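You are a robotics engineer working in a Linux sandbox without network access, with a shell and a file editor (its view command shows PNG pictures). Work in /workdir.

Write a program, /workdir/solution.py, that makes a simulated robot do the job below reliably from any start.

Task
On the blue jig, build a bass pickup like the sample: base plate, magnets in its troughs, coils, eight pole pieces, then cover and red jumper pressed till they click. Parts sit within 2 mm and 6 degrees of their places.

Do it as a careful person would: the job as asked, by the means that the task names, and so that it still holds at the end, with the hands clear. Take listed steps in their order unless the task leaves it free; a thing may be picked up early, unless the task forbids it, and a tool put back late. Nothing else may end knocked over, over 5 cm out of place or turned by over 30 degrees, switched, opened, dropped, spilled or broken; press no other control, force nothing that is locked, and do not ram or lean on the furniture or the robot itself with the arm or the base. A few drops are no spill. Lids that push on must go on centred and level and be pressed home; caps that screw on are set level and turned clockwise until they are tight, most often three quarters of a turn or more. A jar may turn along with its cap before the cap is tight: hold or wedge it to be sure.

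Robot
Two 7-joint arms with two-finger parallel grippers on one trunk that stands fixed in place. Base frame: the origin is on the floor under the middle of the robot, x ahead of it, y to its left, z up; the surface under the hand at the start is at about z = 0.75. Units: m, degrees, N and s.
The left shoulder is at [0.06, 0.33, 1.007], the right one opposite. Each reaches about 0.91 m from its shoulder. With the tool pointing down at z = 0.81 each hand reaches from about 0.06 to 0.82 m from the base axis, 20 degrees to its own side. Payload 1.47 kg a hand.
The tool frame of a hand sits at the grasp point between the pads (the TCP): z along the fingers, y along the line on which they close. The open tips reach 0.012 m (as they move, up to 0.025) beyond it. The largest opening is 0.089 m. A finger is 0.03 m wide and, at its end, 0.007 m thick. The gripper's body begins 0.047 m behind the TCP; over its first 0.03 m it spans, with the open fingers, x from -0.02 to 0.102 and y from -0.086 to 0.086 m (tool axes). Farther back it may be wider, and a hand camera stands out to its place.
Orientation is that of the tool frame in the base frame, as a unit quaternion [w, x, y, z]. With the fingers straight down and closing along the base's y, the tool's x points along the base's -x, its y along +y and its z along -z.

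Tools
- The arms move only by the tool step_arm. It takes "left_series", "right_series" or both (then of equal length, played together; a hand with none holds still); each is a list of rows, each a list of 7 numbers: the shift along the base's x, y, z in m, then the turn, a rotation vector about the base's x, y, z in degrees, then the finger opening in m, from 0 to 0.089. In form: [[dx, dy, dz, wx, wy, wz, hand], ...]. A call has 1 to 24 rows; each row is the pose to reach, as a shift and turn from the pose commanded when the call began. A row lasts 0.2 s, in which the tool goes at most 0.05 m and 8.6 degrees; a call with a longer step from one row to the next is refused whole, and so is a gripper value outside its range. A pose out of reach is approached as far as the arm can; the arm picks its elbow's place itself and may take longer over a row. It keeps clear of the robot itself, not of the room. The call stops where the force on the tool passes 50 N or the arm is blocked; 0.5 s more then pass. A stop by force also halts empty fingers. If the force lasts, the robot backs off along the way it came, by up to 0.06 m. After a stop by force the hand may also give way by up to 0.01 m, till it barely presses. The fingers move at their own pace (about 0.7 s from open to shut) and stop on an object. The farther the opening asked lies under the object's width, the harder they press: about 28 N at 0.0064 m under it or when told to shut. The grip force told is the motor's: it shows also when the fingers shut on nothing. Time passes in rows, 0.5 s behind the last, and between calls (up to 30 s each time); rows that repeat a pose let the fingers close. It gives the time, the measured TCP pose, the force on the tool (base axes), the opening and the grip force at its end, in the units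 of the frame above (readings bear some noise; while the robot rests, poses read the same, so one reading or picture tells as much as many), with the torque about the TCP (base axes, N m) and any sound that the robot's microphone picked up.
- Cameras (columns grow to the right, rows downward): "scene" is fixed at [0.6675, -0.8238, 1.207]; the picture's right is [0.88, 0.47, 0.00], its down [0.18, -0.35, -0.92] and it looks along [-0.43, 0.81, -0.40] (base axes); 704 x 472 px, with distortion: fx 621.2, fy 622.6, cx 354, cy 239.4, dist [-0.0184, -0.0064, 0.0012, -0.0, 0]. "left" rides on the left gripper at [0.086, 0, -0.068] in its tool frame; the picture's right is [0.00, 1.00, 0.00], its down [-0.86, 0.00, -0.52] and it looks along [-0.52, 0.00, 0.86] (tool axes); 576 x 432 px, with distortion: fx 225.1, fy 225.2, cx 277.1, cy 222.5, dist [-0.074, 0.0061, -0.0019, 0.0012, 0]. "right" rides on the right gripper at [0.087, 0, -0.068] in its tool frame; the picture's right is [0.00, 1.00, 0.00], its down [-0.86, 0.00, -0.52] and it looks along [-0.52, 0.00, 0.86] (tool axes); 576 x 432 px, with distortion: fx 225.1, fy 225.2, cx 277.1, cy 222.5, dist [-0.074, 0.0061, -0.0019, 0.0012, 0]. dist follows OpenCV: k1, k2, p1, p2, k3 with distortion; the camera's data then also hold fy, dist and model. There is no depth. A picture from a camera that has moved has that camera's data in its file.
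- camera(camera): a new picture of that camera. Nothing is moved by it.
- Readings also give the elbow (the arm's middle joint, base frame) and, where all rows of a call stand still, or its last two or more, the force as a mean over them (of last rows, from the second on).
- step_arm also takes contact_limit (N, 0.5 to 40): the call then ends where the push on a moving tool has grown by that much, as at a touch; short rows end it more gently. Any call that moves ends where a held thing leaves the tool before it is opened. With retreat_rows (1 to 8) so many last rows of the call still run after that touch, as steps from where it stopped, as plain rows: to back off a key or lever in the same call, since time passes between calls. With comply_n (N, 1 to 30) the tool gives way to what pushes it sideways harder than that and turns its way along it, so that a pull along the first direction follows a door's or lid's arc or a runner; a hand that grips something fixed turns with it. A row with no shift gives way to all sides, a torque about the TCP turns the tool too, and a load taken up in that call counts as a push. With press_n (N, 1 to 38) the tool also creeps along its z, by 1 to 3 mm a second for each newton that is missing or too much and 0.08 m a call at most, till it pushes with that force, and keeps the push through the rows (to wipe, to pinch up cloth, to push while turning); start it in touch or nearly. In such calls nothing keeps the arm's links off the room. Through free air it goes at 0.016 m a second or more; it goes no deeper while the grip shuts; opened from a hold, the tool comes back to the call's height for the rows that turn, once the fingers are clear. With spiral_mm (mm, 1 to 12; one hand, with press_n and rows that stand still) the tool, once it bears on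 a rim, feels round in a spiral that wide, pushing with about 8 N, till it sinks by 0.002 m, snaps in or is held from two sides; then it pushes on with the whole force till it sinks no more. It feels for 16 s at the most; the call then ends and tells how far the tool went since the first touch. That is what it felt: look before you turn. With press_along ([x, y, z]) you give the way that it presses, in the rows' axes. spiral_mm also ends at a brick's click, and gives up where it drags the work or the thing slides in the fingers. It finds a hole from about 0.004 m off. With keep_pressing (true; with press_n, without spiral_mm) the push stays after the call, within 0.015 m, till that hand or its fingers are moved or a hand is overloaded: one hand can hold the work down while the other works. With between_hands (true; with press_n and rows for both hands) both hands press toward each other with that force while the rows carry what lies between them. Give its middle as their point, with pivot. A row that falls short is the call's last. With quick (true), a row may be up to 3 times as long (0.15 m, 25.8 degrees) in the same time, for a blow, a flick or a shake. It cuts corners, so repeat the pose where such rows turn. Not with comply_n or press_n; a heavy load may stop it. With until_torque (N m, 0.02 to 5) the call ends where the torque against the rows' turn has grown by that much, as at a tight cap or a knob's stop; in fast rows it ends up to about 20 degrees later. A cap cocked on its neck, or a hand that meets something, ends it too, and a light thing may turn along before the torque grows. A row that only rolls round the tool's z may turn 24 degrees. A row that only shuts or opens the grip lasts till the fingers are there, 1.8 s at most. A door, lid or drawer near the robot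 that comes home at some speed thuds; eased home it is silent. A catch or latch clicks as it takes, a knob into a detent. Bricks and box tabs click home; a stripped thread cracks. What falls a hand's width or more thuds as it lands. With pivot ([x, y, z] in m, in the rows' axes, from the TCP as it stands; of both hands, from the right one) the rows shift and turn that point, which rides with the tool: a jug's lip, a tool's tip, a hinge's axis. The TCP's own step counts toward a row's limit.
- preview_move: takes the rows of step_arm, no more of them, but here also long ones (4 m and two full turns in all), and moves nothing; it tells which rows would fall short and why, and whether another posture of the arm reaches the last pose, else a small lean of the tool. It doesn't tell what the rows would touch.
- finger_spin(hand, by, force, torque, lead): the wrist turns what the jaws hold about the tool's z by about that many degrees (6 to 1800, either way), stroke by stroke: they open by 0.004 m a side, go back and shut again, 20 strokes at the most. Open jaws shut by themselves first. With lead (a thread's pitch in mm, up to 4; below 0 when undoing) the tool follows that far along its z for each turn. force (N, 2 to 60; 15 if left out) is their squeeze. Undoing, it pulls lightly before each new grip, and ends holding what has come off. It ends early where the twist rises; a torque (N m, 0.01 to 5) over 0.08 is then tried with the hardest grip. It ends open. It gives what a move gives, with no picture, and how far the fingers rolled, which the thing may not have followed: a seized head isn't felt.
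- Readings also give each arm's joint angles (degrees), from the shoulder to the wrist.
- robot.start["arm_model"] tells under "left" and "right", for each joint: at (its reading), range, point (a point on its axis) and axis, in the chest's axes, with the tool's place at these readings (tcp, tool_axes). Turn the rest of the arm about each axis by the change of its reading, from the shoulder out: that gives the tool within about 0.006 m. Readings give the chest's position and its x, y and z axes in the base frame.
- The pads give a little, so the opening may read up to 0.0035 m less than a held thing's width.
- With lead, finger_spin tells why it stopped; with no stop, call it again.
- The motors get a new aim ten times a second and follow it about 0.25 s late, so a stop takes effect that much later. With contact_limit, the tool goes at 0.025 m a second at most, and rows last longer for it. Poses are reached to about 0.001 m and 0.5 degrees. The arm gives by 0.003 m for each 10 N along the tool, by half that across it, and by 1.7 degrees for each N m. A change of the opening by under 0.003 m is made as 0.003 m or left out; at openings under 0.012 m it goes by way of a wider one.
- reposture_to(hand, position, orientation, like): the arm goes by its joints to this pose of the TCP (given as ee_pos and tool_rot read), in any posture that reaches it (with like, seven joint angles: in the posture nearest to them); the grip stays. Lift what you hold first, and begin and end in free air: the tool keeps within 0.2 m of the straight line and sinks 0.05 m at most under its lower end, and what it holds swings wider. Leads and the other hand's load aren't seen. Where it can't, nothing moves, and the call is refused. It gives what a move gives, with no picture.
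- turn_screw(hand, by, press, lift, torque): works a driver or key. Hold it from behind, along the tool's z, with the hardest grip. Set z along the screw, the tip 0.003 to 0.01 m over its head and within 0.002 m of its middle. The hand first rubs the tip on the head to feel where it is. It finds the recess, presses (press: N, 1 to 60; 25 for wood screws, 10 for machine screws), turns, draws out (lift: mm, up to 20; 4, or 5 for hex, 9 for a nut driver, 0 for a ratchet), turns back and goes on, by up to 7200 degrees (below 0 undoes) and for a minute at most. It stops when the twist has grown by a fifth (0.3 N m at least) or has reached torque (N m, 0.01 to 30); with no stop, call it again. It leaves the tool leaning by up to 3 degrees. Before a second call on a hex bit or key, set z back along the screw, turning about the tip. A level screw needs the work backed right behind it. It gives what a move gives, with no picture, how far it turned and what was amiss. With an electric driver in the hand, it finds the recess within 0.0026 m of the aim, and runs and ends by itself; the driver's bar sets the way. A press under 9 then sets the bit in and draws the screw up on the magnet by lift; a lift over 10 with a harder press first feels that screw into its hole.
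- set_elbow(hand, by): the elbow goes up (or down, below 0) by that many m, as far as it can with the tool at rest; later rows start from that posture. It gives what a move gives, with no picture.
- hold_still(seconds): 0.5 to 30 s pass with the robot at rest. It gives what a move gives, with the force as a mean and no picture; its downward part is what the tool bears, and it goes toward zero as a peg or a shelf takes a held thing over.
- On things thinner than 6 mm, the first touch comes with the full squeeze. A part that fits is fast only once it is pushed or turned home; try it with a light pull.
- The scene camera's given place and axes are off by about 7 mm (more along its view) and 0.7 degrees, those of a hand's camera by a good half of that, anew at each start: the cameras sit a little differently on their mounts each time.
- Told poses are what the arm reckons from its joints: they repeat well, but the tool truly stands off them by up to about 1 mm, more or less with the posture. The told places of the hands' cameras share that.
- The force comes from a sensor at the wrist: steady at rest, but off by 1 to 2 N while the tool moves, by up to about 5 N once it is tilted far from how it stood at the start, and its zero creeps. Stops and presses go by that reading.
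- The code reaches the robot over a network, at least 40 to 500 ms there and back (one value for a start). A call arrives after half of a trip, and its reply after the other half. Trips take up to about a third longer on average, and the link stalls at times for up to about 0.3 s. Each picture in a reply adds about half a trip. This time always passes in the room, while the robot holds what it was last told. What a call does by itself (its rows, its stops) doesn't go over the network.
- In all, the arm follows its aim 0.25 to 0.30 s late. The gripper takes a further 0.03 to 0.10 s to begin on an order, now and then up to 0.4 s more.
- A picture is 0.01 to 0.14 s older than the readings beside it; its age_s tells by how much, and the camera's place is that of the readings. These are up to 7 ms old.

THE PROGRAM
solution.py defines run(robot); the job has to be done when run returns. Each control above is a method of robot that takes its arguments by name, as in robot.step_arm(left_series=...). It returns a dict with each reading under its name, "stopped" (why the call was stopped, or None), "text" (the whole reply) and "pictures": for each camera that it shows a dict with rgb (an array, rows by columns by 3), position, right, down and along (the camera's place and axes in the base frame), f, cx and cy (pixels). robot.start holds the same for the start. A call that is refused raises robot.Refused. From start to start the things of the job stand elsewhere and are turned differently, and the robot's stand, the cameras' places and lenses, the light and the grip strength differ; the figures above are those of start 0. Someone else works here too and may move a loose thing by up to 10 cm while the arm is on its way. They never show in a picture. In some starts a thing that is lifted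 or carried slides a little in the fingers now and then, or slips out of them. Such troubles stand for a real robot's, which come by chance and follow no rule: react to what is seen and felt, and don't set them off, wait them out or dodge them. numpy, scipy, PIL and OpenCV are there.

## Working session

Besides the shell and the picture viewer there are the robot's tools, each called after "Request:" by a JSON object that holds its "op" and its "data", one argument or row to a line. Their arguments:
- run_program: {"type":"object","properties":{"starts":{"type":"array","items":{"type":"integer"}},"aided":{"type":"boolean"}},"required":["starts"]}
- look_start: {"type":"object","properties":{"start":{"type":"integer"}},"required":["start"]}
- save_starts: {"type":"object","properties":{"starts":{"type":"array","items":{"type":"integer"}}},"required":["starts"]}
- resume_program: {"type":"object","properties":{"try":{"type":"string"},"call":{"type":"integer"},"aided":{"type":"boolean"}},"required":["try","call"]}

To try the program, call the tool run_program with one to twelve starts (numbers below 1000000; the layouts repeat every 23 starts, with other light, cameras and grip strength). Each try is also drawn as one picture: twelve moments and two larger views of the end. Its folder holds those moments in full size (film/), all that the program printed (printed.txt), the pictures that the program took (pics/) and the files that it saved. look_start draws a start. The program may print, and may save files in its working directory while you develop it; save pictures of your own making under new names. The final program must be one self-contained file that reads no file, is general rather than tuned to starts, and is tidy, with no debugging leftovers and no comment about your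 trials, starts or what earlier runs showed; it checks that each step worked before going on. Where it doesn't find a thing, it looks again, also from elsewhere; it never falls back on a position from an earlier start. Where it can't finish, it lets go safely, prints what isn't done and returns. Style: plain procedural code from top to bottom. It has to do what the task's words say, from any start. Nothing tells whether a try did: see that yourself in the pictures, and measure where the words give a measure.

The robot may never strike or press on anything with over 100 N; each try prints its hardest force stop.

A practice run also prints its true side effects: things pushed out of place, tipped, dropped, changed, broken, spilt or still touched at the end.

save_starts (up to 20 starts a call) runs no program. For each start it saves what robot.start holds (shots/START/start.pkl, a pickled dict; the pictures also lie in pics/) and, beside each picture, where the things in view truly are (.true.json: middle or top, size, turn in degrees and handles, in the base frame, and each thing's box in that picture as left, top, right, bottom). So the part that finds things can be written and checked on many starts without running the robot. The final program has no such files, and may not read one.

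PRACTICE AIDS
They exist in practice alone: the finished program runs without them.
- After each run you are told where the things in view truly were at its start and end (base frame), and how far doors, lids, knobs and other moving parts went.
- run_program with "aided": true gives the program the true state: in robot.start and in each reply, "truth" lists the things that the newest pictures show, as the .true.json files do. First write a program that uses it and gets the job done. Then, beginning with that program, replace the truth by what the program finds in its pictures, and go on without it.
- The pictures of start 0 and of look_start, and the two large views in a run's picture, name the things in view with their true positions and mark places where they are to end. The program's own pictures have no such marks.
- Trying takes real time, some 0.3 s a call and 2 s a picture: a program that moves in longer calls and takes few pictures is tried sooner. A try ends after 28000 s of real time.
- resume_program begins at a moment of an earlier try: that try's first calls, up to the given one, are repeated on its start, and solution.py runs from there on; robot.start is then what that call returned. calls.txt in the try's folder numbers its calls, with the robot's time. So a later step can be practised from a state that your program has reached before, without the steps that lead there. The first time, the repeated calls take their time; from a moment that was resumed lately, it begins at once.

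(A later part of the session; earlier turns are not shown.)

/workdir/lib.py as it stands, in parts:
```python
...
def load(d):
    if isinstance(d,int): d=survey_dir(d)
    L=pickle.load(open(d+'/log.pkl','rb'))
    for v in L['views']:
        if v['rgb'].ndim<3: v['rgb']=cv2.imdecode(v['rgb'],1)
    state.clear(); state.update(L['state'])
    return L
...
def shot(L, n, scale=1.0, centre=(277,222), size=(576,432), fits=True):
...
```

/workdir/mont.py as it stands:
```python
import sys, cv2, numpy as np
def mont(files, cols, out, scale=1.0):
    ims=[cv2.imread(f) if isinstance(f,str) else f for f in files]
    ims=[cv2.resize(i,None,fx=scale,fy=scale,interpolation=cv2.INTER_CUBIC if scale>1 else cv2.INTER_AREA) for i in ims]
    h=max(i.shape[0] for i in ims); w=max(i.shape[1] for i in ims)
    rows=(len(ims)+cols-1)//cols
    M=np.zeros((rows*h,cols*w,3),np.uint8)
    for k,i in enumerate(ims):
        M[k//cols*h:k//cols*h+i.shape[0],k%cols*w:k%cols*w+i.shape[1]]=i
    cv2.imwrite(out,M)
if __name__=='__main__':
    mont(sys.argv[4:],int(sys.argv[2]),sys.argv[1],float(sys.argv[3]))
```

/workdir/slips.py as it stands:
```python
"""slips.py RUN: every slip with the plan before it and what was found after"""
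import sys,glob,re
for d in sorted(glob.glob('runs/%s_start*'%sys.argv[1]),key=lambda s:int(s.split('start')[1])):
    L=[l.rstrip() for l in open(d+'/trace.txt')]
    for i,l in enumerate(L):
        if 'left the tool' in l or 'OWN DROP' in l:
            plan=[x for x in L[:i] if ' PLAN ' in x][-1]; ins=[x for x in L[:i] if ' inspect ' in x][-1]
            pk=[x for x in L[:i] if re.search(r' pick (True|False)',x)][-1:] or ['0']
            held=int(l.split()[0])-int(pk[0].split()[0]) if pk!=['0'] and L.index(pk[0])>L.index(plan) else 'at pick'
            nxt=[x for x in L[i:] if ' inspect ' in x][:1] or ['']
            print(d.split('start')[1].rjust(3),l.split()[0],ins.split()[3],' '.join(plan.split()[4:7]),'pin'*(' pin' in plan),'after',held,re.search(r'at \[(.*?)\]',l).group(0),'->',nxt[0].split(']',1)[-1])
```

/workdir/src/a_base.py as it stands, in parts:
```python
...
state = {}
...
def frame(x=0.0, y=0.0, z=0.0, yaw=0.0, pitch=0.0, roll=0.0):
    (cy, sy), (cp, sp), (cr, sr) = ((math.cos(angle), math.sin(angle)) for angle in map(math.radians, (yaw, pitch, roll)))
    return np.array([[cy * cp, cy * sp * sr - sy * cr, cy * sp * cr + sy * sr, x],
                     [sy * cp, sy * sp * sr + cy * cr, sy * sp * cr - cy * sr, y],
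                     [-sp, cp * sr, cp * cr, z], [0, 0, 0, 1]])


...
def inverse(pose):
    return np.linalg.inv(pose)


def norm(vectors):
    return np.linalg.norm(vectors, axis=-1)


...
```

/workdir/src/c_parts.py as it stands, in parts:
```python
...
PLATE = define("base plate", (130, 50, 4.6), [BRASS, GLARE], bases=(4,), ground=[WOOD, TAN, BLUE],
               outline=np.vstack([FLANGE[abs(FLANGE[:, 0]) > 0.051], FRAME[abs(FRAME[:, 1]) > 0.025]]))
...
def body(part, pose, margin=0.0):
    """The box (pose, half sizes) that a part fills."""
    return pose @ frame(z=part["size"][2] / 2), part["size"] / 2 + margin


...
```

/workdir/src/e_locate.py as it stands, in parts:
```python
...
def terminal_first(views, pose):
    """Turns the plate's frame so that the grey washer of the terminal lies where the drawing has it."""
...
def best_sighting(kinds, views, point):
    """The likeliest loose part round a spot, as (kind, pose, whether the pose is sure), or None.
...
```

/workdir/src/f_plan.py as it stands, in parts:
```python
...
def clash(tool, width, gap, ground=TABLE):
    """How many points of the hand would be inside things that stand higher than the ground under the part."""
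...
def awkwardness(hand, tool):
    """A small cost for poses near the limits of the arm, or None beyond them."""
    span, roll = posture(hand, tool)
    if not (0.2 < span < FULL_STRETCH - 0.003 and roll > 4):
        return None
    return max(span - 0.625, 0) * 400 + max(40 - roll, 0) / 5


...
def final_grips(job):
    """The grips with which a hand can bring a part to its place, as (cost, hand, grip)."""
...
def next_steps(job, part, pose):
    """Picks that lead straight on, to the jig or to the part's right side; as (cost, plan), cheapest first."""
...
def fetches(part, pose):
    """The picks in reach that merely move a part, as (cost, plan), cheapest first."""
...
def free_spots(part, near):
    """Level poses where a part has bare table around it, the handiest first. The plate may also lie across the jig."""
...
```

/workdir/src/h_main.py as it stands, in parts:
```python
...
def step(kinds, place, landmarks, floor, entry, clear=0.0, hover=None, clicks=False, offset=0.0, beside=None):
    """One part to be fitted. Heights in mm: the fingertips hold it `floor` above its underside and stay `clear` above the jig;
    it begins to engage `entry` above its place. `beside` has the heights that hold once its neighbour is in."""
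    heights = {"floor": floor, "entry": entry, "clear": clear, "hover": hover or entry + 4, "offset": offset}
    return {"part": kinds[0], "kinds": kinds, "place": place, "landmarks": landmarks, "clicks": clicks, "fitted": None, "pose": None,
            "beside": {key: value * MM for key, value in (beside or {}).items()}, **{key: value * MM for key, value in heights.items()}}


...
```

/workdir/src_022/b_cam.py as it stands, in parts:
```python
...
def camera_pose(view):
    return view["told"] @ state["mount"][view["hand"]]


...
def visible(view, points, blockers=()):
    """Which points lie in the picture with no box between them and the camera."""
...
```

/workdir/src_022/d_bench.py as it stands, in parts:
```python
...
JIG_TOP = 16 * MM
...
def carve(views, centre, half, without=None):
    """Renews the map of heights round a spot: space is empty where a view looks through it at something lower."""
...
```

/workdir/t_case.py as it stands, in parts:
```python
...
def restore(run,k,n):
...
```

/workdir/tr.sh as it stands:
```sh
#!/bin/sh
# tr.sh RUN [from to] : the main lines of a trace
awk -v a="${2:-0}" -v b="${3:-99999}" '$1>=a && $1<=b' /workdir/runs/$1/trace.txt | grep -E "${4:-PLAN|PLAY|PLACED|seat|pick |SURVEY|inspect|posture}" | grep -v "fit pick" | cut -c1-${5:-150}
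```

```bash
cd /workdir && ./tr.sh 023_start45 330 800 "PLAN|PLAY|PLACED|seat|pick |SURVEY|inspect|DROP|DRAG|FEEL|sighted" 170 | head -90
```

```text
 332 v50   FEEL magnet pick -0.87
 340 v50 pick True [-0.4 -0.0 0.1|-0.0 -0.1 0.0] gap 10.1 F [ 0.4 -0.2 -0.6]
 348 v50   OWN DROP row 23 of 30 at [645.7  16.8 822.5]
 349 v50 seat False
 356 v52   sighted magnet check_for_fallen [  0. -11.] False
 360 v54 inspect magnet [646.  17. 750.] SIDE_MAGNET [643.4 41.9 776.4|0.0 -0.0 61.1]
 360 v54 PLAN left tip tilt 0 skew 0  clash 0.0 [-12. -95.  25.]
 367 v55 pick False None gap 13.7 F [ 0.4  0.1 -0.2]
 376 v57   sighted magnet check_for_fallen [  0. -11.] False
 380 v59 inspect magnet [643.  42. 776.] MAGNET [624.9 57.9 749.9|-0.0 0.0 59.3]
 380 v59 PLAN left fetch tilt 0 skew 0  clash 0.0 [-61. -88.  26.]
 395 v60 pick True [-0.2 0.0 -0.4|0.0 0.1 -0.0] gap 10.1 F [ 0.3  0.3 -0.6]
 410 v62 inspect magnet [617.  73. 750.] MAGNET [616.8 74.0 750.1|0.0 -0.0 59.8]
 410 v62 PLAN left direct tilt 0 skew 0  clash 0.0 
 422 v63   FEEL magnet pick -0.57
 431 v63 pick True [-0.2 -0.0 0.1|0.0 0.3 -0.0] gap 10.1 F [ 0.5 -0.1 -0.6]
 448 v64 seat True
 456 v64   FEEL magnet bedded -0.17
 465 v66   sighted magnet secure [  0. -11.] True
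 465 v66 PLACED magnet [0.0 0.0 0.0|0.0 0.0 -0.0]
 469 v68   sighted magnet fit_all [ 0. 12.] True
 469 v68   sighted magnet fit_all [  0. -11.] True
 474 v70 inspect coil [880. 165. 750.] COIL [879.0 166.1 750.6|0.0 -0.0 33.4]
 474 v70 PLAN left fetch tilt 48 skew -12  clash 0.0 [-110.  -56.   29.]
 487 v71 pick True [0.5 0.0 -0.2|-0.0 -0.1 0.0] gap 21.3 F [ 0.   0.  -0.8]
 490 v71   OWN DROP row 2 of 22 at [849.  155.3 829.2]
 499 v73 inspect coil [857. 158. 750.] COIL [867.4 160.4 750.0|0.0 0.0 4.6]
 499 v73 PLAN left fetch tilt 34 skew 0  clash 0.0 [-111.  -53.   31.]
 511 v74 pick True [0.1 -0.0 -0.0|0.0 -0.0 0.0] gap 21.3 F [ 0.3  0.2 -0.5]
 528 v76 inspect coil [695. 107. 750.] COIL [696.2 106.4 750.5|-0.0 0.0 149.8]
 528 v76 PLAN left direct tilt 0 skew 0  clash 0.0 
 537 v77   FEEL coil pick -1.13
 547 v77 pick True [-0.4 -0.0 -0.3|-0.0 0.2 0.0] gap 21.3 F [ 0.4  0.4 -0.7]
 556 v78 seat True
 564 v78   FEEL coil bedded -0.53
 572 v80   fit sighted 174 [-0.0 0.0 0.8|-1.0 -0.0 0.4] 0.96
 572 v80   sighted coil secure [ 0. 12.] True
 572 v80 PLACED coil [-0.0 0.0 0.0|0.0 0.0 0.4]
 578 v82 inspect coil [792. 221. 750.] COIL [793.2 221.0 750.4|-0.0 0.0 140.4]
 578 v82 PLAN left direct tilt 8 skew 0  clash 0.0 
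 587 v83   FEEL coil pick -1.28
 596 v83 pick True [-0.2 0.0 0.3|0.0 0.4 0.0] gap 21.3 F [ 0.6 -0.1 -0.8]
 604 v83   OWN DROP row 26 of 28 at [640.4  -0.9 825.1]
 605 v83 seat False
 612 v85   fit sighted 174 [0.7 -2.3 0.1|0.2 0.8 1.4] 0.29
 612 v85   sighted coil check_for_fallen [  0. -11.] False
 616 v87 inspect coil [642.   1. 750.] None
 636 v93 inspect coil [748. -83. 750.] None
 649 v95 inspect coil [642.   1. 750.] None
 708 v113 SURVEY {'wide': False}
 774 v137 SURVEY {'wide': True}
 784 v139 inspect coil [747. -84. 750.] None
```

```bash
cd /workdir && cat > t_dbg.py <<'EOF'
from t_case import *
L,point=restore('023','49',29); state['lost']=[]; state['drags']=[]
job=step([PLATE], frame(z=JIG_TOP), None, floor=0, entry=8); job['grips']=final_grips(job)
views=L['views'][28:30]
part,pose,sure=best_sighting([PLATE],views,point)
carve(views, pose[:3, 3], 0.1, without=body(part, pose @ frame(z=0.002), 0.002))
pose=terminal_first(views,pose)
print([(round(c),h,round(np.degrees(np.arcsin(g[2,0])))) for c,h,g in job['grips']])
spots=free_spots(PLATE,pose[:3,3]); print(len(spots))
B=inverse(state['bench'])
print(sorted({(int(round((B@s)[0,3]*50)*20),int(round((B@s)[1,3]*50)*20),int((B@s)[2,3]*1000)) for s in spots}))
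F=fetches(part,pose); tried=[]
for c,p in F:
    if any(h==p['hand'] and np.allclose(g[:3,:3],p['grip'][:3,:3]) for h,g in tried): continue
    tried.append((p['hand'],p['grip']))
    a=b=d=0
    for s in spots:
        put=s@p['grip']
        if awkwardness(p['hand'],put) is None: continue
        a+=1
        if clash(put,p['width'],p['gap'],s[2,3])>2: continue
        b+=1; d+=bool(next_steps(job,part,s))
    print('%.0f'%c,p['hand'],'tilt %.0f'%np.degrees(np.arcsin(p['grip'][2,0])),p['width'],a,b,d)
    if len(tried)>10: break
H=np.clip(state['heights']/0.02*255,0,255).astype(np.uint8)[::-1]
cv2.imwrite('v/a.png',cv2.resize(H,None,fx=2,fy=2,interpolation=cv2.INTER_NEAREST))
EOF
python3 t_dbg.py
```

```text
[(0, 'right', 0), (23, 'right', 8), (23, 'right', -8)]
2372
[(-480, -140, 0), (-480, -120, 0), (-480, -100, 0), (-480, -80, 0), (-480, -60, 0), (-480, -40, 0), (-480, -20, 0), (-480, 0, 0), (-480, 20, 0), (-480, 40, 0), (-460, -140, 0), (-460, -120, 0), (-460, -100, 0), (-460, -80, 0), (-460, -60, 0), (-460, -40, 0), (-460, -20, 0), (-460, 0, 0), (-460, 20, 0), (-460, 40, 0), (-440, -140, 0), (-440, -120, 0), (-440, -100, 0), (-440, -80, 0), (-440, -60, 0), (-440, -40, 0), (-440, -20, 0), (-440, 0, 0), (-440, 20, 0), (-440, 40, 0), (-440, 60, 0), (-420, -140, 0), (-420, -120, 0), (-420, -100, 0), (-420, -80, 0), (-420, -60, 0), (-420, -40, 0), (-420, -20, 0), (-420, 0, 0), (-420, 20, 0), (-420, 40, 0), (-420, 60, 0), (-420, 80, 0), (-400, -140, 0), (-400, -120, 0), (-400, -100, 0), (-400, -80, 0), (-400, -60, 0), (-400, -40, 0), (-400, -20, 0), (-400, 0, 0), (-400, 20, 0), (-400, 40, 0), (-400, 60, 0), (-400, 100, 0), (-380, -140, 0), (-380, -120, 0), (-380, -100, 0), (-380, -80, 0), (-380, -60, 0), (-380, -40, 0), (-380, -20, 0), (-380, 0, 0), (-380, 20, 0), (-380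, 40, 0), (-380, 60, 0), (-380, 80, 0), (-360, -140, 0), (-360, -120, 0), (-360, -100, 0), (-360, -80, 0), (-360, -60, 0), (-360, -40, 0), (-360, -20, 0), (-360, 0, 0), (-360, 20, 0), (-360, 40, 0), (-360, 60, 0), (-360, 80, 0), (-340, -140, 0), (-340, -120, 0), (-340, -100, 0), (-340, -80, 0), (-340, 20, 0), (-340, 40, 0), (-340, 60, 0), (-320, -140, 0), (-320, -120, 0), (-320, -100, 0), (-320, 40, 0), (-320, 60, 0), (-300, -140, 0), (-300, -120, 0), (-300, 40, 0), (-300, 60, 0), (-280, 40, 0), (-280, 60, 0), (-260, 40, 0), (-260, 60, 0), (-240, 60, 0), (-140, 80, 0), (-120, 80, 0), (-120, 100, 0), (-100, 100, 0)]
40 left tilt 27 0.05 120 120 0
42 left tilt 34 0.05 178 178 0
46 left tilt 20 0.05 71 71 0
46 left tilt 41 0.05 242 242 0
49 left tilt 48 0.05 291 291 0
57 left tilt 54 0.05 319 319 0
71 left tilt 10 0.0024 32 32 0
71 left tilt 20 0.0024 61 61 0
74 left tilt 27 0.0024 107 107 0
74 left tilt 20 0.0024 104 103 0
76 left tilt 10 0.0024 49 49 0
```

View /workdir/v/a.png

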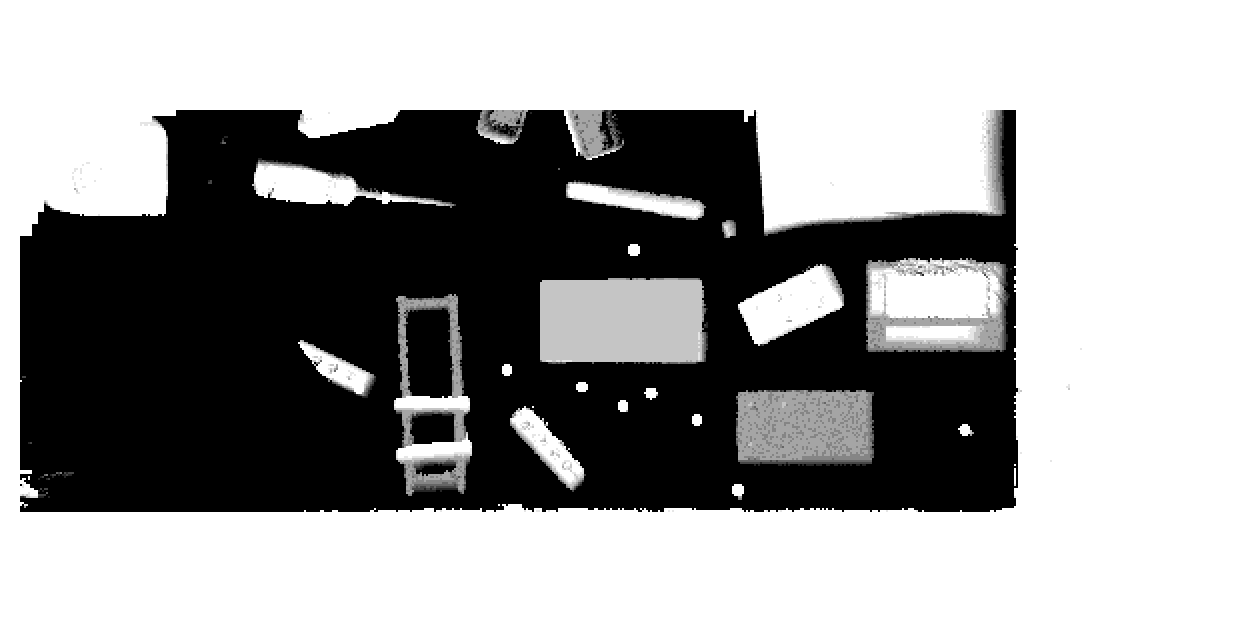

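```bash
cd /workdir && P="PLAN|PLAY|PLACED|seat|pick |SURVEY|inspect|DROP|DRAG|FEEL|sighted.*(check|fit_all)"; ./tr.sh 023_start23 330 900 "$P" 130 | grep -v "sighted pole" | head -75
```

```text
 337 v62 pick True [-0.1 -0.0 0.4|0.0 -0.1 0.0] gap 10.1 F [ 0.3 -0.6 -0.2]
 352 v63 seat True
 360 v63   FEEL magnet bedded -0.10
 366 v65 PLACED magnet [0.0 0.0 0.0|0.0 0.0 -0.0]
 373 v67 inspect magnet [384. 135. 762.] MAGNET [384.0 134.8 761.8|-0.0 0.0 93.4]
 373 v67 PLAN left direct tilt 0 skew 0  clash 0.0 
 381 v68   FEEL magnet pick -0.63
 390 v68 pick True [-0.6 -0.0 0.2|-0.0 0.2 -0.0] gap 10.1 F [ 0.4 -0.6 -0.3]
 392 v68   OWN DROP row 4 of 21 at [405.3  82.7 822.5]
 394 v68 seat False
 399 v70   sighted magnet check_for_fallen [  0. -12.] False
 402 v72 inspect magnet [405.  82. 750.] MAGNET [391.5 110.6 761.9|-0.0 -0.0 92.9]
 402 v72 PLAN left direct tilt 0 skew 0  clash 0.0 
 412 v73   FEEL magnet pick -0.60
 420 v73 pick True [-0.2 -0.0 -0.3|-0.0 0.0 0.0] gap 10.1 F [ 0.2 -0.7  0. ]
 434 v75 seat True
 441 v75   FEEL magnet bedded -0.09
 447 v77 PLACED magnet [-0.0 -0.0 0.0|0.0 0.0 -0.0]
 450 v79   sighted magnet fit_all [ 0. 11.] True
 450 v79   sighted magnet fit_all [  0. -12.] True
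 456 v81 inspect coil [527. 299. 750.] COIL [527.8 298.4 750.2|0.0 -0.0 102.4]
 456 v81 PLAN left direct tilt 0 skew 0  clash 0.0 
 466 v82   FEEL coil pick -0.74
 474 v82 pick True [-0.2 0.0 -0.7|-0.0 0.1 0.0] gap 21.2 F [-0.2 -0.6 -0.5]
 485 v83 seat True
 493 v83   FEEL coil bedded -0.41
 499 v85 PLACED coil [-0.1 0.3 0.0|0.0 0.0 0.4]
 531 v99 SURVEY {'wide': False}
 543 v101 inspect coil [426. 242. 750.] COIL [425.5 241.4 750.6|0.0 -0.0 4.7]
 543 v101 PLAN left direct tilt 0 skew 0  clash 0.0 
 551 v102   FEEL coil pick -1.17
 559 v102 pick True [-0.3 0.0 -0.3|0.0 0.1 0.0] gap 21.2 F [ 0.  -0.4 -0.4]
 575 v103 seat True
 582 v103   FEEL coil bedded -0.22
 588 v105 PLACED coil [-0.6 0.1 0.0|0.0 0.0 -0.0]
 591 v107   sighted coil fit_all [ 0. 11.] True
 591 v107   sighted coil fit_all [  0. -12.] True
 602 v109 inspect pole piece [ 360. -375.  750.] POLE [360.6 -375.3 750.2|0.0 -0.0 0.0]
 602 v109 PLAN right direct tilt 0 skew 60  clash 0.0 
 613 v110 pick True [0.9 0.0 0.1|0.0 -0.2 0.0] gap 9.7 F [ 0.  -1.2  0.3]
 652 v113 seat True
 655 v114 PLACED pole piece [-0.0 0.0 0.0|0.0 0.0 -0.0]
 662 v116 inspect pole piece [544. -37. 750.] POLE [541.4 -37.5 750.0|-0.0 0.0 -0.0]
 662 v116 PLAN right direct tilt 0 skew -90  clash 0.0 
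 674 v117 pick True [-0.1 0.0 0.8|0.0 -0.0 -0.0] gap 9.4 F [ 0.2 -1.2  0.3]
 681 v117   OWN DROP row 24 of 30 at [477.6 -35.9 828.7]
 682 v117 seat False
 690 v121 inspect pole piece [478. -36. 750.] POLE [497.0 -39.8 766.0|-0.0 0.0 -0.0]
 690 v121 PLAN left fetch tilt 0 skew 0  clash 14.0 [ 0. 91. 29.]
 710 v122 pick True [-0.7 -0.0 -0.5|0.0 -0.5 0.0] gap 9.7 F [ 0.  -0.7  0.1]
 729 v124 inspect pole piece [545. -45. 750.] POLE [543.3 -46.3 750.1|-0.0 0.0 0.0]
 729 v124 PLAN right direct tilt 0 skew -90  clash 0.0 
 741 v125 pick True [-0.3 0.0 0.3|-0.0 -0.2 0.0] gap 9.7 F [ 0.2 -1.1  0.5]
 775 v128 seat True
 778 v129 PLACED pole piece [-0.0 0.0 0.0|0.0 0.0 -0.0]
 784 v131 inspect pole piece [306. -97. 750.] POLE [303.6 -97.7 749.9|-0.0 0.0 -0.0]
 784 v131 PLAN right direct tilt 0 skew -75  clash 0.0 
 796 v132 pick True [-0.0 0.0 0.2|-0.0 -0.2 0.0] gap 9.7 F [ 0.1 -1.   0.2]
 824 v134 seat True
 827 v135 PLACED pole piece [0.0 -0.0 0.0|0.0 0.0 -0.0]
 838 v137 inspect pole piece [357.  62. 750.] POLE [357.1 63.2 750.0|0.0 0.0 -0.0]
 838 v137 PLAN left direct tilt 0 skew 0  clash 0.0 
 848 v138 pick True [-0.3 0.0 -0.4|0.0 0.2 -0.0] gap 9.7 F [-0.1 -0.7  0.5]
 884 v141 seat True
 887 v142 PLACED pole piece [0.0 -0.0 0.0|0.0 0.0 -0.0]
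 894 v144 inspect pole piece [391.  59. 750.] POLE [391.6 60.4 750.0|0.0 0.0 -0.0]
 894 v144 PLAN left direct tilt 0 skew 0  clash 0.0 
```

```bash
cd /workdir && P="PLAN|PLAY|PLACED|seat|pick |SURVEY|inspect|DROP|DRAG"; for k in 37 35 44; do echo == $k; n=$(grep -n "OWN DROP" runs/023_start$k/trace.txt | tail -2 | cut -d: -f2 | awk '{print $1}' | tr '\n' ' '); echo $n; done; ./tr.sh 023_start37 1150 2200 "$P" 130 | tail -52
```

```text
== 37
1353 1821
== 35
809 1041
== 44
1337 1514
1498 v202 PLAN left fetch tilt 41 skew 0  clash 67.0 [ 68. -84.  30.]
1524 v203 pick False None gap 22.4 F [-0.7  0.1 -0.2]
1538 v207 inspect pole piece [579.   2. 750.] LYING_POLE [581.9 1.3 750.0|0.0 0.0 111.9]
1538 v207 PLAN right drag tilt 20 [  7. -19.   0.] clash 3.0
1561 v207 DRAGGED to [584. -14. 809.]
1581 v211 inspect pole piece [589. -17. 750.] LYING_POLE [580.4 1.2 750.1|0.0 0.0 116.3]
1581 v211 PLAN left drag tilt 48 [-9. 18.  0.] clash 4.0
1600 v211 DRAGGED to [573.  28. 810.]
1610 v215 inspect pole piece [572.  19. 750.] LYING_POLE [571.5 -2.1 750.1|0.0 -0.0 97.4]
1610 v215 PLAN left tip tilt 55 skew 0  clash 58.0 [ 58. -63.  30.]
1621 v216 pick False None gap 18.5 F [-0.4 -1.8  0.2]
1641 v220 inspect pole piece [571.  -2. 750.] LYING_POLE [569.3 -0.2 750.0|0.0 0.0 100.4]
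1641 v220 PLAN right drag tilt 34 [-4. 20.  0.] clash 3.0
1655 v220 DRAGGED to [565.  18. 809.]
1672 v224 inspect pole piece [566.  19. 750.] None
1692 v230 inspect pole piece [753. -11. 750.] None
1705 v232 inspect pole piece [566.  19. 750.] None
1725 v238 inspect pole piece [714. -41. 750.] None
1765 v252 SURVEY {'wide': False}
1776 v254 inspect pole piece [575. 159. 750.] LYING_POLE [577.1 158.4 750.1|-0.0 0.0 107.6]
1776 v254 PLAN left tip tilt 55 skew 0  clash 0.0 [ -2. -98.  30.]
1789 v255 pick True [0.8 -0.0 0.5|0.0 0.1 -0.0] gap 9.1 F [ 0.4  0.3 -0.8]
1806 v257 inspect pole piece [581. 159. 750.] POLE [582.2 151.6 750.1|0.0 -0.0 0.0]
1806 v257 PLAN left direct tilt 0 skew 0  clash 0.0 
1816 v258 pick True [0.3 0.0 -0.2|-0.0 0.1 0.0] gap 9.6 F [ 0.3  0.4 -0.4]
1821 v258   OWN DROP row 16 of 23 at [629.8  77.5 828. ]
1823 v258 seat False
1833 v262 inspect pole piece [630.  78. 750.] LYING_POLE [602.7 119.3 750.1|-0.0 0.0 131.7]
1833 v262 PLAN left tip tilt 55 skew 0  clash 0.0 [ 10. -63.  30.]
1857 v263 pick True [-0.2 -0.0 0.5|0.0 0.1 0.0] gap 9.1 F [ 0.4  0.8 -0.6]
1873 v265 inspect pole piece [592. 125. 750.] POLE [594.6 117.9 750.1|-0.0 -0.0 0.0]
1873 v265 PLAN left direct tilt 0 skew 0  clash 0.0 
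1883 v266 pick True [-0.4 0.0 -0.3|0.0 0.1 -0.0] gap 9.6 F [ 0.4  0.1 -0.3]
1893 v267 seat True
1896 v268 PLACED pole piece [0.0 0.0 0.0|0.0 0.0 -0.0]
1904 v270 inspect pole piece [568.   3. 750.] LYING_POLE [570.8 1.7 750.2|-0.0 0.0 90.2]
1904 v270 PLAN left tip tilt 55 skew 0  clash 72.0 [ 68. -75.  30.]
1914 v271 pick False None gap 18.7 F [-0.1 -0.9  0.2]
1927 v275 inspect pole piece [571.   2. 750.] LYING_POLE [570.9 1.2 750.1|-0.0 -0.0 92.4]
1927 v275 PLAN right fetch tilt 41 skew 0  clash 45.0 [ 50. -74.  30.]
1943 v276 pick False None gap 13.5 F [-1.9  0.3 -0.7]
1974 v280 inspect pole piece [571.   1. 750.] LYING_POLE [571.0 1.6 750.3|0.0 0.0 91.4]
1974 v280 PLAN right drag tilt 20 [-0. 20.  0.] clash 0.0
1996 v280 DRAGGED to [566.  24. 809.]
2024 v284 inspect pole piece [571.  22. 750.] None
2043 v290 inspect pole piece [756.  -8. 750.] None
2057 v292 inspect pole piece [571.  22. 750.] None
2076 v298 inspect pole piece [713. -40. 750.] None
2116 v312 SURVEY {'wide': False}
2127 v314 inspect pole piece [566.   8. 750.] None
2134 v316 inspect pole piece [1193.  315.  750.] LYING_POLE [1186.9 336.6 762.0|0.0 0.0 130.8]
2134 v316 PLAN none
```

```bash
cd /workdir && P="PLAN|PLAY|PLACED|seat|pick |SURVEY|inspect|DROP|DRAG"; ./tr.sh 023_start23 894 1150 "$P" 130 | head -40; echo; ./tr.sh 023_start35 780 1700 "PLAN|PLACED|pick |SURVEY|inspect|DROP|DRAG" 110 | awk '$1<900 || $1>1250' | head -50
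```

```text
 894 v144 inspect pole piece [391.  59. 750.] POLE [391.6 60.4 750.0|0.0 0.0 -0.0]
 894 v144 PLAN left direct tilt 0 skew 0  clash 0.0 
 904 v145 pick True [0.9 0.0 0.0|0.0 -0.1 0.0] gap 9.7 F [ 0.  -0.6  0.3]
 914 v146 seat True
 917 v147 PLACED pole piece [0.0 0.0 0.0|0.0 0.0 0.0]
 933 v149 inspect pole piece [ 651. -154.  750.] POLE [651.0 -154.1 749.9|-0.0 0.0 -0.0]
 933 v149 PLAN right direct tilt 0 skew 75  clash 0.0 
 944 v150 pick True [-0.1 0.0 -0.0|0.0 -0.1 0.0] gap 9.7 F [ 0.6 -1.2  0.6]
 983 v153 seat True
 986 v154 PLACED pole piece [0.0 -0.0 0.0|0.0 0.0 0.0]
 993 v156 inspect pole piece [ 390. -130.  750.] POLE [388.6 -129.8 750.1|0.0 0.0 0.0]
 993 v156 PLAN right direct tilt 0 skew -90  clash 0.0 
1003 v157 pick False None gap 0.0 F [ 0.4 -1.4  0.4]
1017 v161 inspect pole piece [ 389. -130.  750.] None
1029 v167 inspect pole piece [372. -37. 750.] POLE [371.9 -36.4 750.0|-0.0 0.0 -0.0]
1029 v167 PLAN right direct tilt 0 skew -75  clash 0.0 
1040 v168 pick True [-0.2 0.0 0.6|0.0 0.2 0.0] gap 9.7 F [ 0.5 -1.4  0.2]
1048 v168   OWN DROP row 25 of 28 at [452.1 -55.7 827.3]
1049 v168 seat False
1063 v171 PLACED pole piece [0.0 0.0 0.0|0.0 0.0 0.0]
1075 v173 inspect pole piece [539. -91. 750.] POLE [538.1 -91.5 750.1|-0.0 0.0 0.0]
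1075 v173 PLAN right direct tilt 0 skew -90  clash 0.0 
1087 v174 pick True [-0.3 -0.0 -0.5|0.0 -0.2 -0.0] gap 9.7 F [ 0.5 -1.1  0.3]
1113 v176 seat True
1116 v177 PLACED pole piece [0.0 0.0 0.0|0.0 0.0 0.0]
1127 v183 inspect cover [ 460. -206.  750.] COVER [458.4 -205.5 749.2|0.0 -0.0 68.2]
1127 v183 PLAN right direct tilt 0 skew 0  clash 0.0 
1137 v184 pick True [-0.8 0.0 0.4|0.0 -0.0 -0.0] gap 48.2 F [ 0.3 -0.7  0.3]
1142 v184   OWN DROP row 18 of 19 at [462.9 -49.1 822.7]
1144 v184   PLAY right  fell short at [466.2 -46.7 830.7] F [ 1.4 -1.2 12.2] 
1144 v184 seat False
1148 v184   PLAY right  fell short at [483.4 -81.1 846.5] F [ 0.2 -0.6  0.4] 

 780 v98 PLACED coil [0.1 0.9 0.0|0.0 0.0 0.1]
 791 v102 inspect pole piece [633.  68. 750.] POLE [632.9 69.2 750.1|-0.0 0.0 0.0]
 791 v102 PLAN left direct tilt -8 skew 30  clash 0.0 
 804 v103 pick True [0.4 0.0 -0.3|0.0 0.0 0.0] gap 9.5 F [ 0.  -0.3  0.3]
 809 v103   OWN DROP row 12 of 28 at [676.2  53.1 830.2]
 822 v107 inspect pole piece [674.  56. 750.] POLE [663.4 59.5 766.0|-0.0 0.0 -0.0]
 822 v107 PLAN left direct tilt 8 skew -60  clash 21.0 
 830 v108 pick False None gap 18.7 F [-0.3 -0.2  0.9]
 844 v112 inspect pole piece [663.  59. 766.] POLE [663.6 59.6 765.8|0.0 0.0 0.0]
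 844 v112 PLAN left fetch tilt 0 skew -45  clash 2.0 [ -9. -85.  29.]
 857 v113 pick True [-0.8 -0.0 0.2|0.0 0.1 -0.0] gap 9.5 F [ 0.  -0.1  0.1]
 876 v115 inspect pole piece [628.  84. 750.] POLE [629.0 84.8 749.9|-0.0 0.0 -0.0]
 876 v115 PLAN left direct tilt -8 skew 0  clash 0.0 
 888 v116 pick True [0.3 -0.0 0.2|0.0 -0.0 -0.0] gap 9.5 F [ 0.1 -0.1  0.2]
1275 v161 pick True [0.3 0.0 -0.2|-0.0 0.5 0.0] gap 9.5 F [-0.4 -0.4  0.3]
1296 v163 PLACED pole piece [0.0 0.0 0.0|0.0 0.0 0.0]
1306 v165 inspect pole piece [433.  13. 750.] POLE [433.3 14.9 750.0|-0.0 0.0 -0.0]
1306 v165 PLAN left direct tilt 0 skew -60  clash 33.0 
1318 v166 pick True [-0.2 0.0 0.7|0.0 0.1 -0.0] gap 9.5 F [-0.2 -0.1  0.5]
1334 v168 PLACED pole piece [-0.0 0.0 0.0|0.0 0.0 0.0]
1343 v170 inspect pole piece [549.  82. 750.] POLE [549.6 82.2 750.0|-0.0 0.0 -0.0]
1343 v170 PLAN left direct tilt 0 skew 0  clash 0.0 
1355 v171 pick True [-0.3 0.0 0.1|-0.0 -0.1 -0.0] gap 9.2 F [-0.1 -0.3  0.6]
1369 v173 PLACED pole piece [0.0 0.0 0.0|0.0 0.0 0.0]
1386 v175 inspect pole piece [599. -60. 750.] LYING_POLE [612.3 -51.7 749.8|-0.0 0.0 34.1]
1386 v175 PLAN right tip tilt 55 skew 0  clash 16.0 [112.   4.  30.]
1397 v176 pick False None gap 18.5 F [0.9 0.7 1.5]
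1412 v180 inspect pole piece [612. -52. 750.] LYING_POLE [612.1 -52.0 749.5|0.0 0.0 34.8]
1412 v180 PLAN left tip tilt 55 skew 0  clash 8.0 [108. -16.  30.]
1437 v181 pick False None gap 18.5 F [ 0.2 -0.4  1.6]
1460 v185 inspect pole piece [612. -52. 749.] LYING_POLE [613.3 -51.2 749.7|-0.0 0.0 34.7]
1460 v185 PLAN left drag tilt 0 [-16. -11.   0.] clash 0.0
1481 v185 DRAGGED to [596. -63. 808.]
1500 v189 inspect pole piece [597. -63. 750.] None
1538 v195 inspect pole piece [786. -43. 750.] None
1545 v197 inspect pole piece [597. -63. 750.] None
1576 v203 inspect pole piece [751. -77. 750.] None
1626 v217 SURVEY {'wide': False}
1644 v219 inspect pole piece [748. -79. 750.] None
1658 v221 inspect pole piece [1235.  288.  750.] LYING_POLE [1198.7 323.1 762.3|0.0 0.0 135.0]
1658 v221 PLAN none
```

```bash
cd /workdir && python3 - <<'EOF'
from lib import *
ims=[]
for k,P,ns in ((37,(0.572,0.002,0.755),(207,219,275,283,314)),(35,(0.61,-0.052,0.755),None),(44,(0.718,-0.095,0.79),None)):
    L=load('runs/023_start%d'%k); P=np.array(P)
    if ns is None:
        c=[v['n'] for v in L['views'] if v['tag']=='look_at' and visible(v,P[None])[0] and norm(camera_pose(v)[:3,3]-P)<0.2]; ns=c[-5:]
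    ims.append(np.hstack([shot(L,n,2.2,P,(320,280),fits=False) for n in (list(ns)*5)[:5]]))
cv2.imwrite('v/a.png',np.vstack(ims))
EOF
```

```text
(no output)
```

View /workdir/v/a.png

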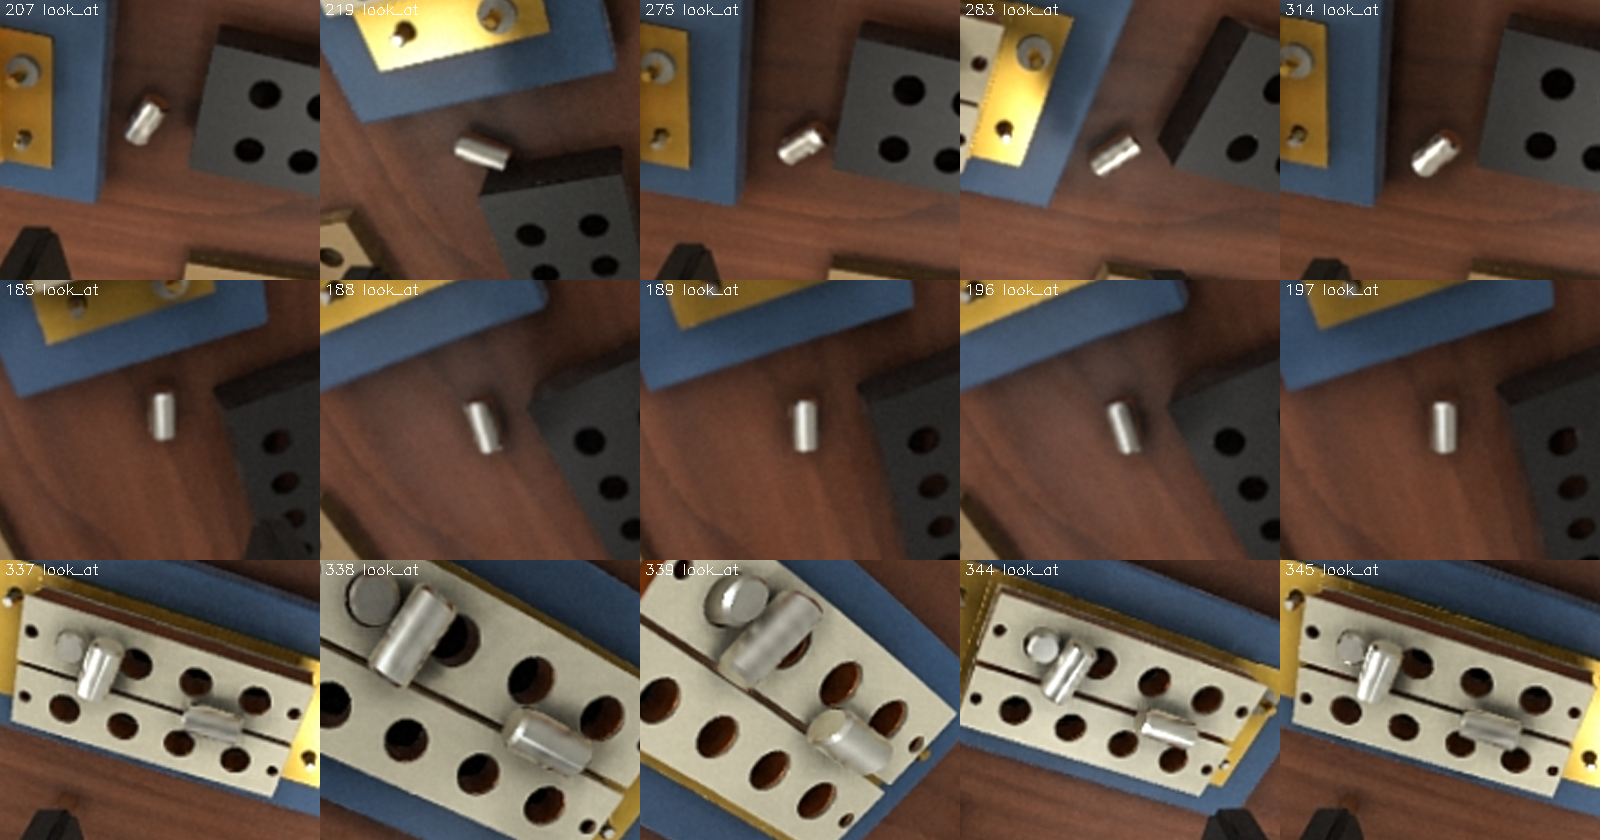

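```bash
cd /workdir && P="PLAN|PLAY|PLACED|seat|pick |SURVEY|inspect|DROP|DRAG"; ./tr.sh 023_start44 1320 2400 "$P" 115 | head -64; echo; ./tr.sh 023_start23 1140 1330 "$P" 130 | head -20; ./tr.sh 023_start35 1386 1440 "lower|fit"; python3 slips.py 020 | head -24
```

```text
1332 v214 pick True [0.6 0.0 0.4|0.0 0.1 0.0] gap 9.6 F [-1.1 -0.8 -0.6]
1337 v214   OWN DROP row 9 of 19 at [678.8 -69.6 828.2]
1357 v218 inspect pole piece [682. -73. 750.] POLE [634.3 -41.9 762.1|-0.0 -0.0 0.0]
1357 v218 PLAN right direct tilt 8 skew -75  clash 0.0 
1362 v219 pick False None gap 18.8 F [-0.4 -0.9  1.2]
1376 v222 PLACED pole piece None
1383 v224 inspect pole piece [634. -42. 762.] POLE [623.3 -45.9 750.1|-0.0 0.0 0.0]
1383 v224 PLAN right direct tilt 8 skew -60  clash 0.0 
1394 v225 pick True [-0.0 0.0 -0.3|0.0 -0.2 0.0] gap 9.2 F [-0.5 -0.7  0.8]
1437 v228 seat False
1458 v232 inspect pole piece [635. -47. 750.] POLE [633.7 -47.1 750.0|-0.0 0.0 0.0]
1458 v232 PLAN right direct tilt 8 skew -60  clash 0.0 
1470 v233 pick True [0.9 -0.0 -0.4|0.0 0.3 0.0] gap 9.6 F [-0.1 -0.9  0.9]
1483 v234 seat True
1491 v235 PLACED pole piece [0.0 0.0 0.0|0.0 0.0 0.0]
1498 v237 inspect pole piece [ 708. -203.  750.] POLE [707.1 -203.6 750.0|-0.0 0.0 0.0]
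1498 v237 PLAN right direct tilt 0 skew 0  clash 0.0 
1508 v238 pick True [0.4 0.0 -0.3|-0.0 0.1 -0.0] gap 9.2 F [-0.1 -0.8  1.1]
1514 v238   OWN DROP row 16 of 17 at [726.1 -86.3 828.2]
1516 v238 seat False
1526 v241 PLACED pole piece [0.0 0.0 0.0|0.0 0.0 0.0]
1532 v243 inspect pole piece [726. -86. 750.] POLE [710.6 -130.7 785.8|-0.0 -0.0 -0.0]
1532 v243 PLAN right direct tilt 0 skew 0  clash 0.0 
1534 v244 pick False None gap 18.4 F [ 0.1 -1.   1.2]
1545 v248 inspect pole piece [ 711. -131.  786.] None
1559 v254 inspect pole piece [791.  -9. 750.] POLE [790.8 -8.8 750.0|-0.0 0.0 -0.0]
1559 v254 PLAN right fetch tilt 27 skew 0  clash 0.0 [-32. -85.  33.]
1576 v255 pick True [-0.0 0.0 -0.0|-0.0 0.1 -0.0] gap 9.6 F [-0.1 -0.3  1. ]
1593 v257 inspect pole piece [634. -64. 750.] POLE [635.3 -64.1 750.1|-0.0 0.0 0.0]
1593 v257 PLAN right direct tilt 0 skew 0  clash 0.0 
1603 v258 pick True [-0.7 0.0 1.4|0.0 0.1 0.0] gap 9.6 F [ 0.2 -0.2  0.9]
1640 v261 seat False
1664 v264 PLACED pole piece None
1670 v266 inspect pole piece [635. -64. 750.] POLE [634.0 -65.7 750.0|-0.0 0.0 -0.0]
1670 v266 PLAN right direct tilt 0 skew 0  clash 0.0 
1681 v267 pick True [-0.3 0.0 -0.1|0.0 -0.1 -0.0] gap 9.6 F [ 0.1 -0.1  1. ]
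1719 v270 seat False
1743 v273 PLACED pole piece None
1749 v275 inspect pole piece [633. -63. 750.] POLE [632.4 -64.8 750.1|0.0 -0.0 0.0]
1749 v275 PLAN right direct tilt 0 skew 0  clash 0.0 
1759 v276 pick True [-0.4 0.0 -1.0|0.0 0.1 -0.0] gap 9.6 F [0.3 0.  1.1]
1797 v279 seat False
1820 v283 inspect pole piece [635. -63. 750.] POLE [634.0 -63.6 750.1|-0.0 -0.0 0.0]
1820 v283 PLAN right direct tilt 0 skew 0  clash 0.0 
1830 v284 pick True [-0.3 0.0 0.0|-0.0 0.0 0.0] gap 9.6 F [ 0.7 -0.1  0.9]
1865 v287 seat False
1888 v291 inspect pole piece [634. -63. 750.] POLE [633.4 -64.7 750.0|-0.0 0.0 0.0]
1888 v291 PLAN right direct tilt 0 skew 0  clash 0.0 
1898 v292 pick True [-0.4 0.0 -0.3|-0.0 0.0 -0.0] gap 9.6 F [0.5 0.3 0.5]
1934 v295 seat False
1956 v299 inspect pole piece [635. -64. 750.] POLE [633.7 -64.9 750.1|-0.0 0.0 0.0]
1956 v299 PLAN right direct tilt 0 skew 0  clash 0.0 
1967 v300 pick True [0.2 0.0 0.0|0.0 -0.1 -0.0] gap 9.6 F [0.4 0.3 0.4]
2000 v303 seat False
2023 v307 inspect pole piece [635. -63. 750.] POLE [633.7 -64.9 750.1|0.0 -0.0 0.0]
2023 v307 PLAN right direct tilt 0 skew 0  clash 0.0 
2033 v308 pick True [-0.3 0.0 -0.1|0.0 -0.1 0.0] gap 9.6 F [0.4 0.  0.2]
2069 v311 seat False
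2092 v315 inspect pole piece [635. -64. 750.] POLE [633.9 -65.2 750.0|-0.0 0.0 -0.0]
2092 v315 PLAN right direct tilt 0 skew 0  clash 0.0 
2102 v316 pick True [-0.2 0.0 -0.3|0.0 0.0 0.0] gap 9.6 F [0.5 0.3 0.2]
2135 v319 seat False
2158 v323 inspect pole piece [634. -63. 750.] POLE [633.5 -64.6 750.0|0.0 -0.0 0.0]
2158 v323 PLAN right direct tilt 0 skew 0  clash 0.0 

1142 v184   OWN DROP row 18 of 19 at [462.9 -49.1 822.7]
1144 v184   PLAY right  fell short at [466.2 -46.7 830.7] F [ 1.4 -1.2 12.2] 
1144 v184 seat False
1148 v184   PLAY right  fell short at [483.4 -81.1 846.5] F [ 0.2 -0.6  0.4] 
1152 v188 inspect cover [466. -45. 750.] COVER [437.1 -45.8 770.0|-15.2 -16.1 84.3]
1152 v188 PLAN right direct tilt 8 skew 0  clash 33.0 
1166 v189 pick True [-0.2 0.0 -0.2|0.0 0.2 0.0] gap 49.0 F [ 0.3 -0.6  0. ]
1200 v192 seat False
1221 v196 inspect cover [368. -45. 750.] COVER [367.3 -45.3 749.7|0.0 -0.0 90.5]
1221 v196 PLAN right direct tilt 0 skew 0  clash 25.0 
1228 v197 pick False None gap 56.5 F [-0.2 -0.9  1.6]
1240 v201 inspect cover [367. -45. 750.] COVER [367.3 -45.5 749.4|0.0 -0.0 90.5]
1240 v201 PLAN right fetch tilt 0 skew 0  clash 0.0 [ -15. -112.   25.]
1255 v202 pick True [0.0 -0.0 0.1|0.0 -0.3 0.0] gap 48.2 F [ 0.4 -0.4  0.8]
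1268 v204 inspect cover [352. -45. 750.] COVER [351.9 -44.9 749.7|0.0 0.0 89.5]
1268 v204 PLAN right direct tilt 0 skew 0  clash 0.0 
1278 v205 pick True [-0.8 0.0 -0.2|-0.0 0.1 0.0] gap 48.2 F [ 0.4 -0.4  0.4]
1309 v208 seat False
1397 v176   lower left 3.77 touch z 781.40 F [0.9 0.7 1.5]
1407 v178   fit sight_jig 504 [-0.3 -0.0 0.1|0.0 -0.0 -0.0] 0.97
1407 v178   fit sight_jig 504 [0.1 0.1 0.3|0.0 0.0 0.0] 1.00
1437 v181   lower left 3.98 touch z 781.30 F [ 0.2 -0.4  1.6]
  3 178 base direct tilt 4  after 8 at [648.6 -79.5 803.8] ->  [663.5 -89.9 770.4|5.3 0.8 -135.7]
  3 585 pole direct tilt 0  after 1 at [548.8 -60.4 828.6] ->  [577.9 -47.2 750.0|-0.0 0.0 -0.0]
  7 153 base fetch tilt 27 pin after 11 at [582.5 -10.6 803.2] ->  [612.3 -42.3 765.4|0.0 -0.0 -65.7]
  8 277 magnet direct tilt 4  after at pick at [663.5  67.7 792.6] ->  [669.2 63.9 762.0|0.0 -0.0 37.0]
 10 174 base fetch tilt 10 pin after 2 at [758.6 332.7 847.9] ->  [785.5 298.3 749.1|-0.0 0.0 -76.5]
 12 243 magnet direct tilt -4  after at pick at [770.2 184.  791.6] ->  [777.1 177.7 762.0|-0.0 -0.0 37.0]
 12 342 magnet direct tilt 0  after 9 at [677.3  38.2 800.4] ->  [694.4 22.1 766.6|0.0 0.0 45.0]
 12 373 magnet direct tilt 4  after at pick at [692.5  19.1 797.8] ->  [693.3 23.6 766.5|0.0 -0.0 45.0]
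 12 648 coil direct tilt 0  after 1 at [706.9 136.7 822.6] ->  [706.3 144.9 750.1|-0.0 0.0 157.6]
 13 329 magnet direct tilt -4  after at pick at [729.7 196.2 801.6] ->  [732.5 191.8 762.3|0.0 -0.0 47.2]
 13 357 magnet direct tilt -4  after at pick at [731.9 191.5 792.2] ->  [740.3 185.2 762.6|0.0 -0.0 44.7]
 13 384 magnet direct tilt 4  after at pick at [739.  184.2 789.2] ->  [753.4 171.9 762.2|-0.0 -0.0 46.5]
 13 440 magnet direct tilt -4  after at pick at [750.2 172.8 792.2] ->  [757.7 168.9 762.6|0.0 -0.0 48.2]
 13 627 magnet direct tilt 4  after at pick at [752.4 171.5 801.8] ->  [759.5 167.5 762.2|0.0 -0.0 47.4]
 14 351 coil fetch tilt 54  after 2 at [854.6 284.8 826.9] ->  [746.4 312.7 750.4|0.0 0.0 52.3]
 18 261 base direct tilt 4  after 1 at [644.2  67.7 821.4] ->  [654.7 96.3 749.8|-0.0 -0.0 163.0]
 18 298 base direct tilt 8  after 2 at [657.1  26.8 823. ] ->  [655.5 55.8 761.3|7.8 18.0 176.2]
 18 360 base direct tilt 4  after at pick at [657.5  82.7 787.2] ->  [661.9 86.8 749.4|0.0 -0.0 175.7]
 18 687 coil direct tilt 4  after 2 at [660.   28.  823.6] ->  [658.2 70.0 750.0|0.0 -0.0 157.2]
 18 997 pole direct tilt 8  after 13 at [ 674.8 -129.8  833.5] ->  [576.8 -226.8 750.0|-0.0 0.0 -0.0]
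 19 183 base fetch tilt 0 pin after 2 at [510.   61.2 845.5] ->  [527.7 105.7 750.2|0.0 -0.0 46.3]
 19 493 coil direct tilt 0  after 2 at [743.8 228.9 829.8] ->  [754.9 249.5 750.9|0.0 0.0 -0.3]
```

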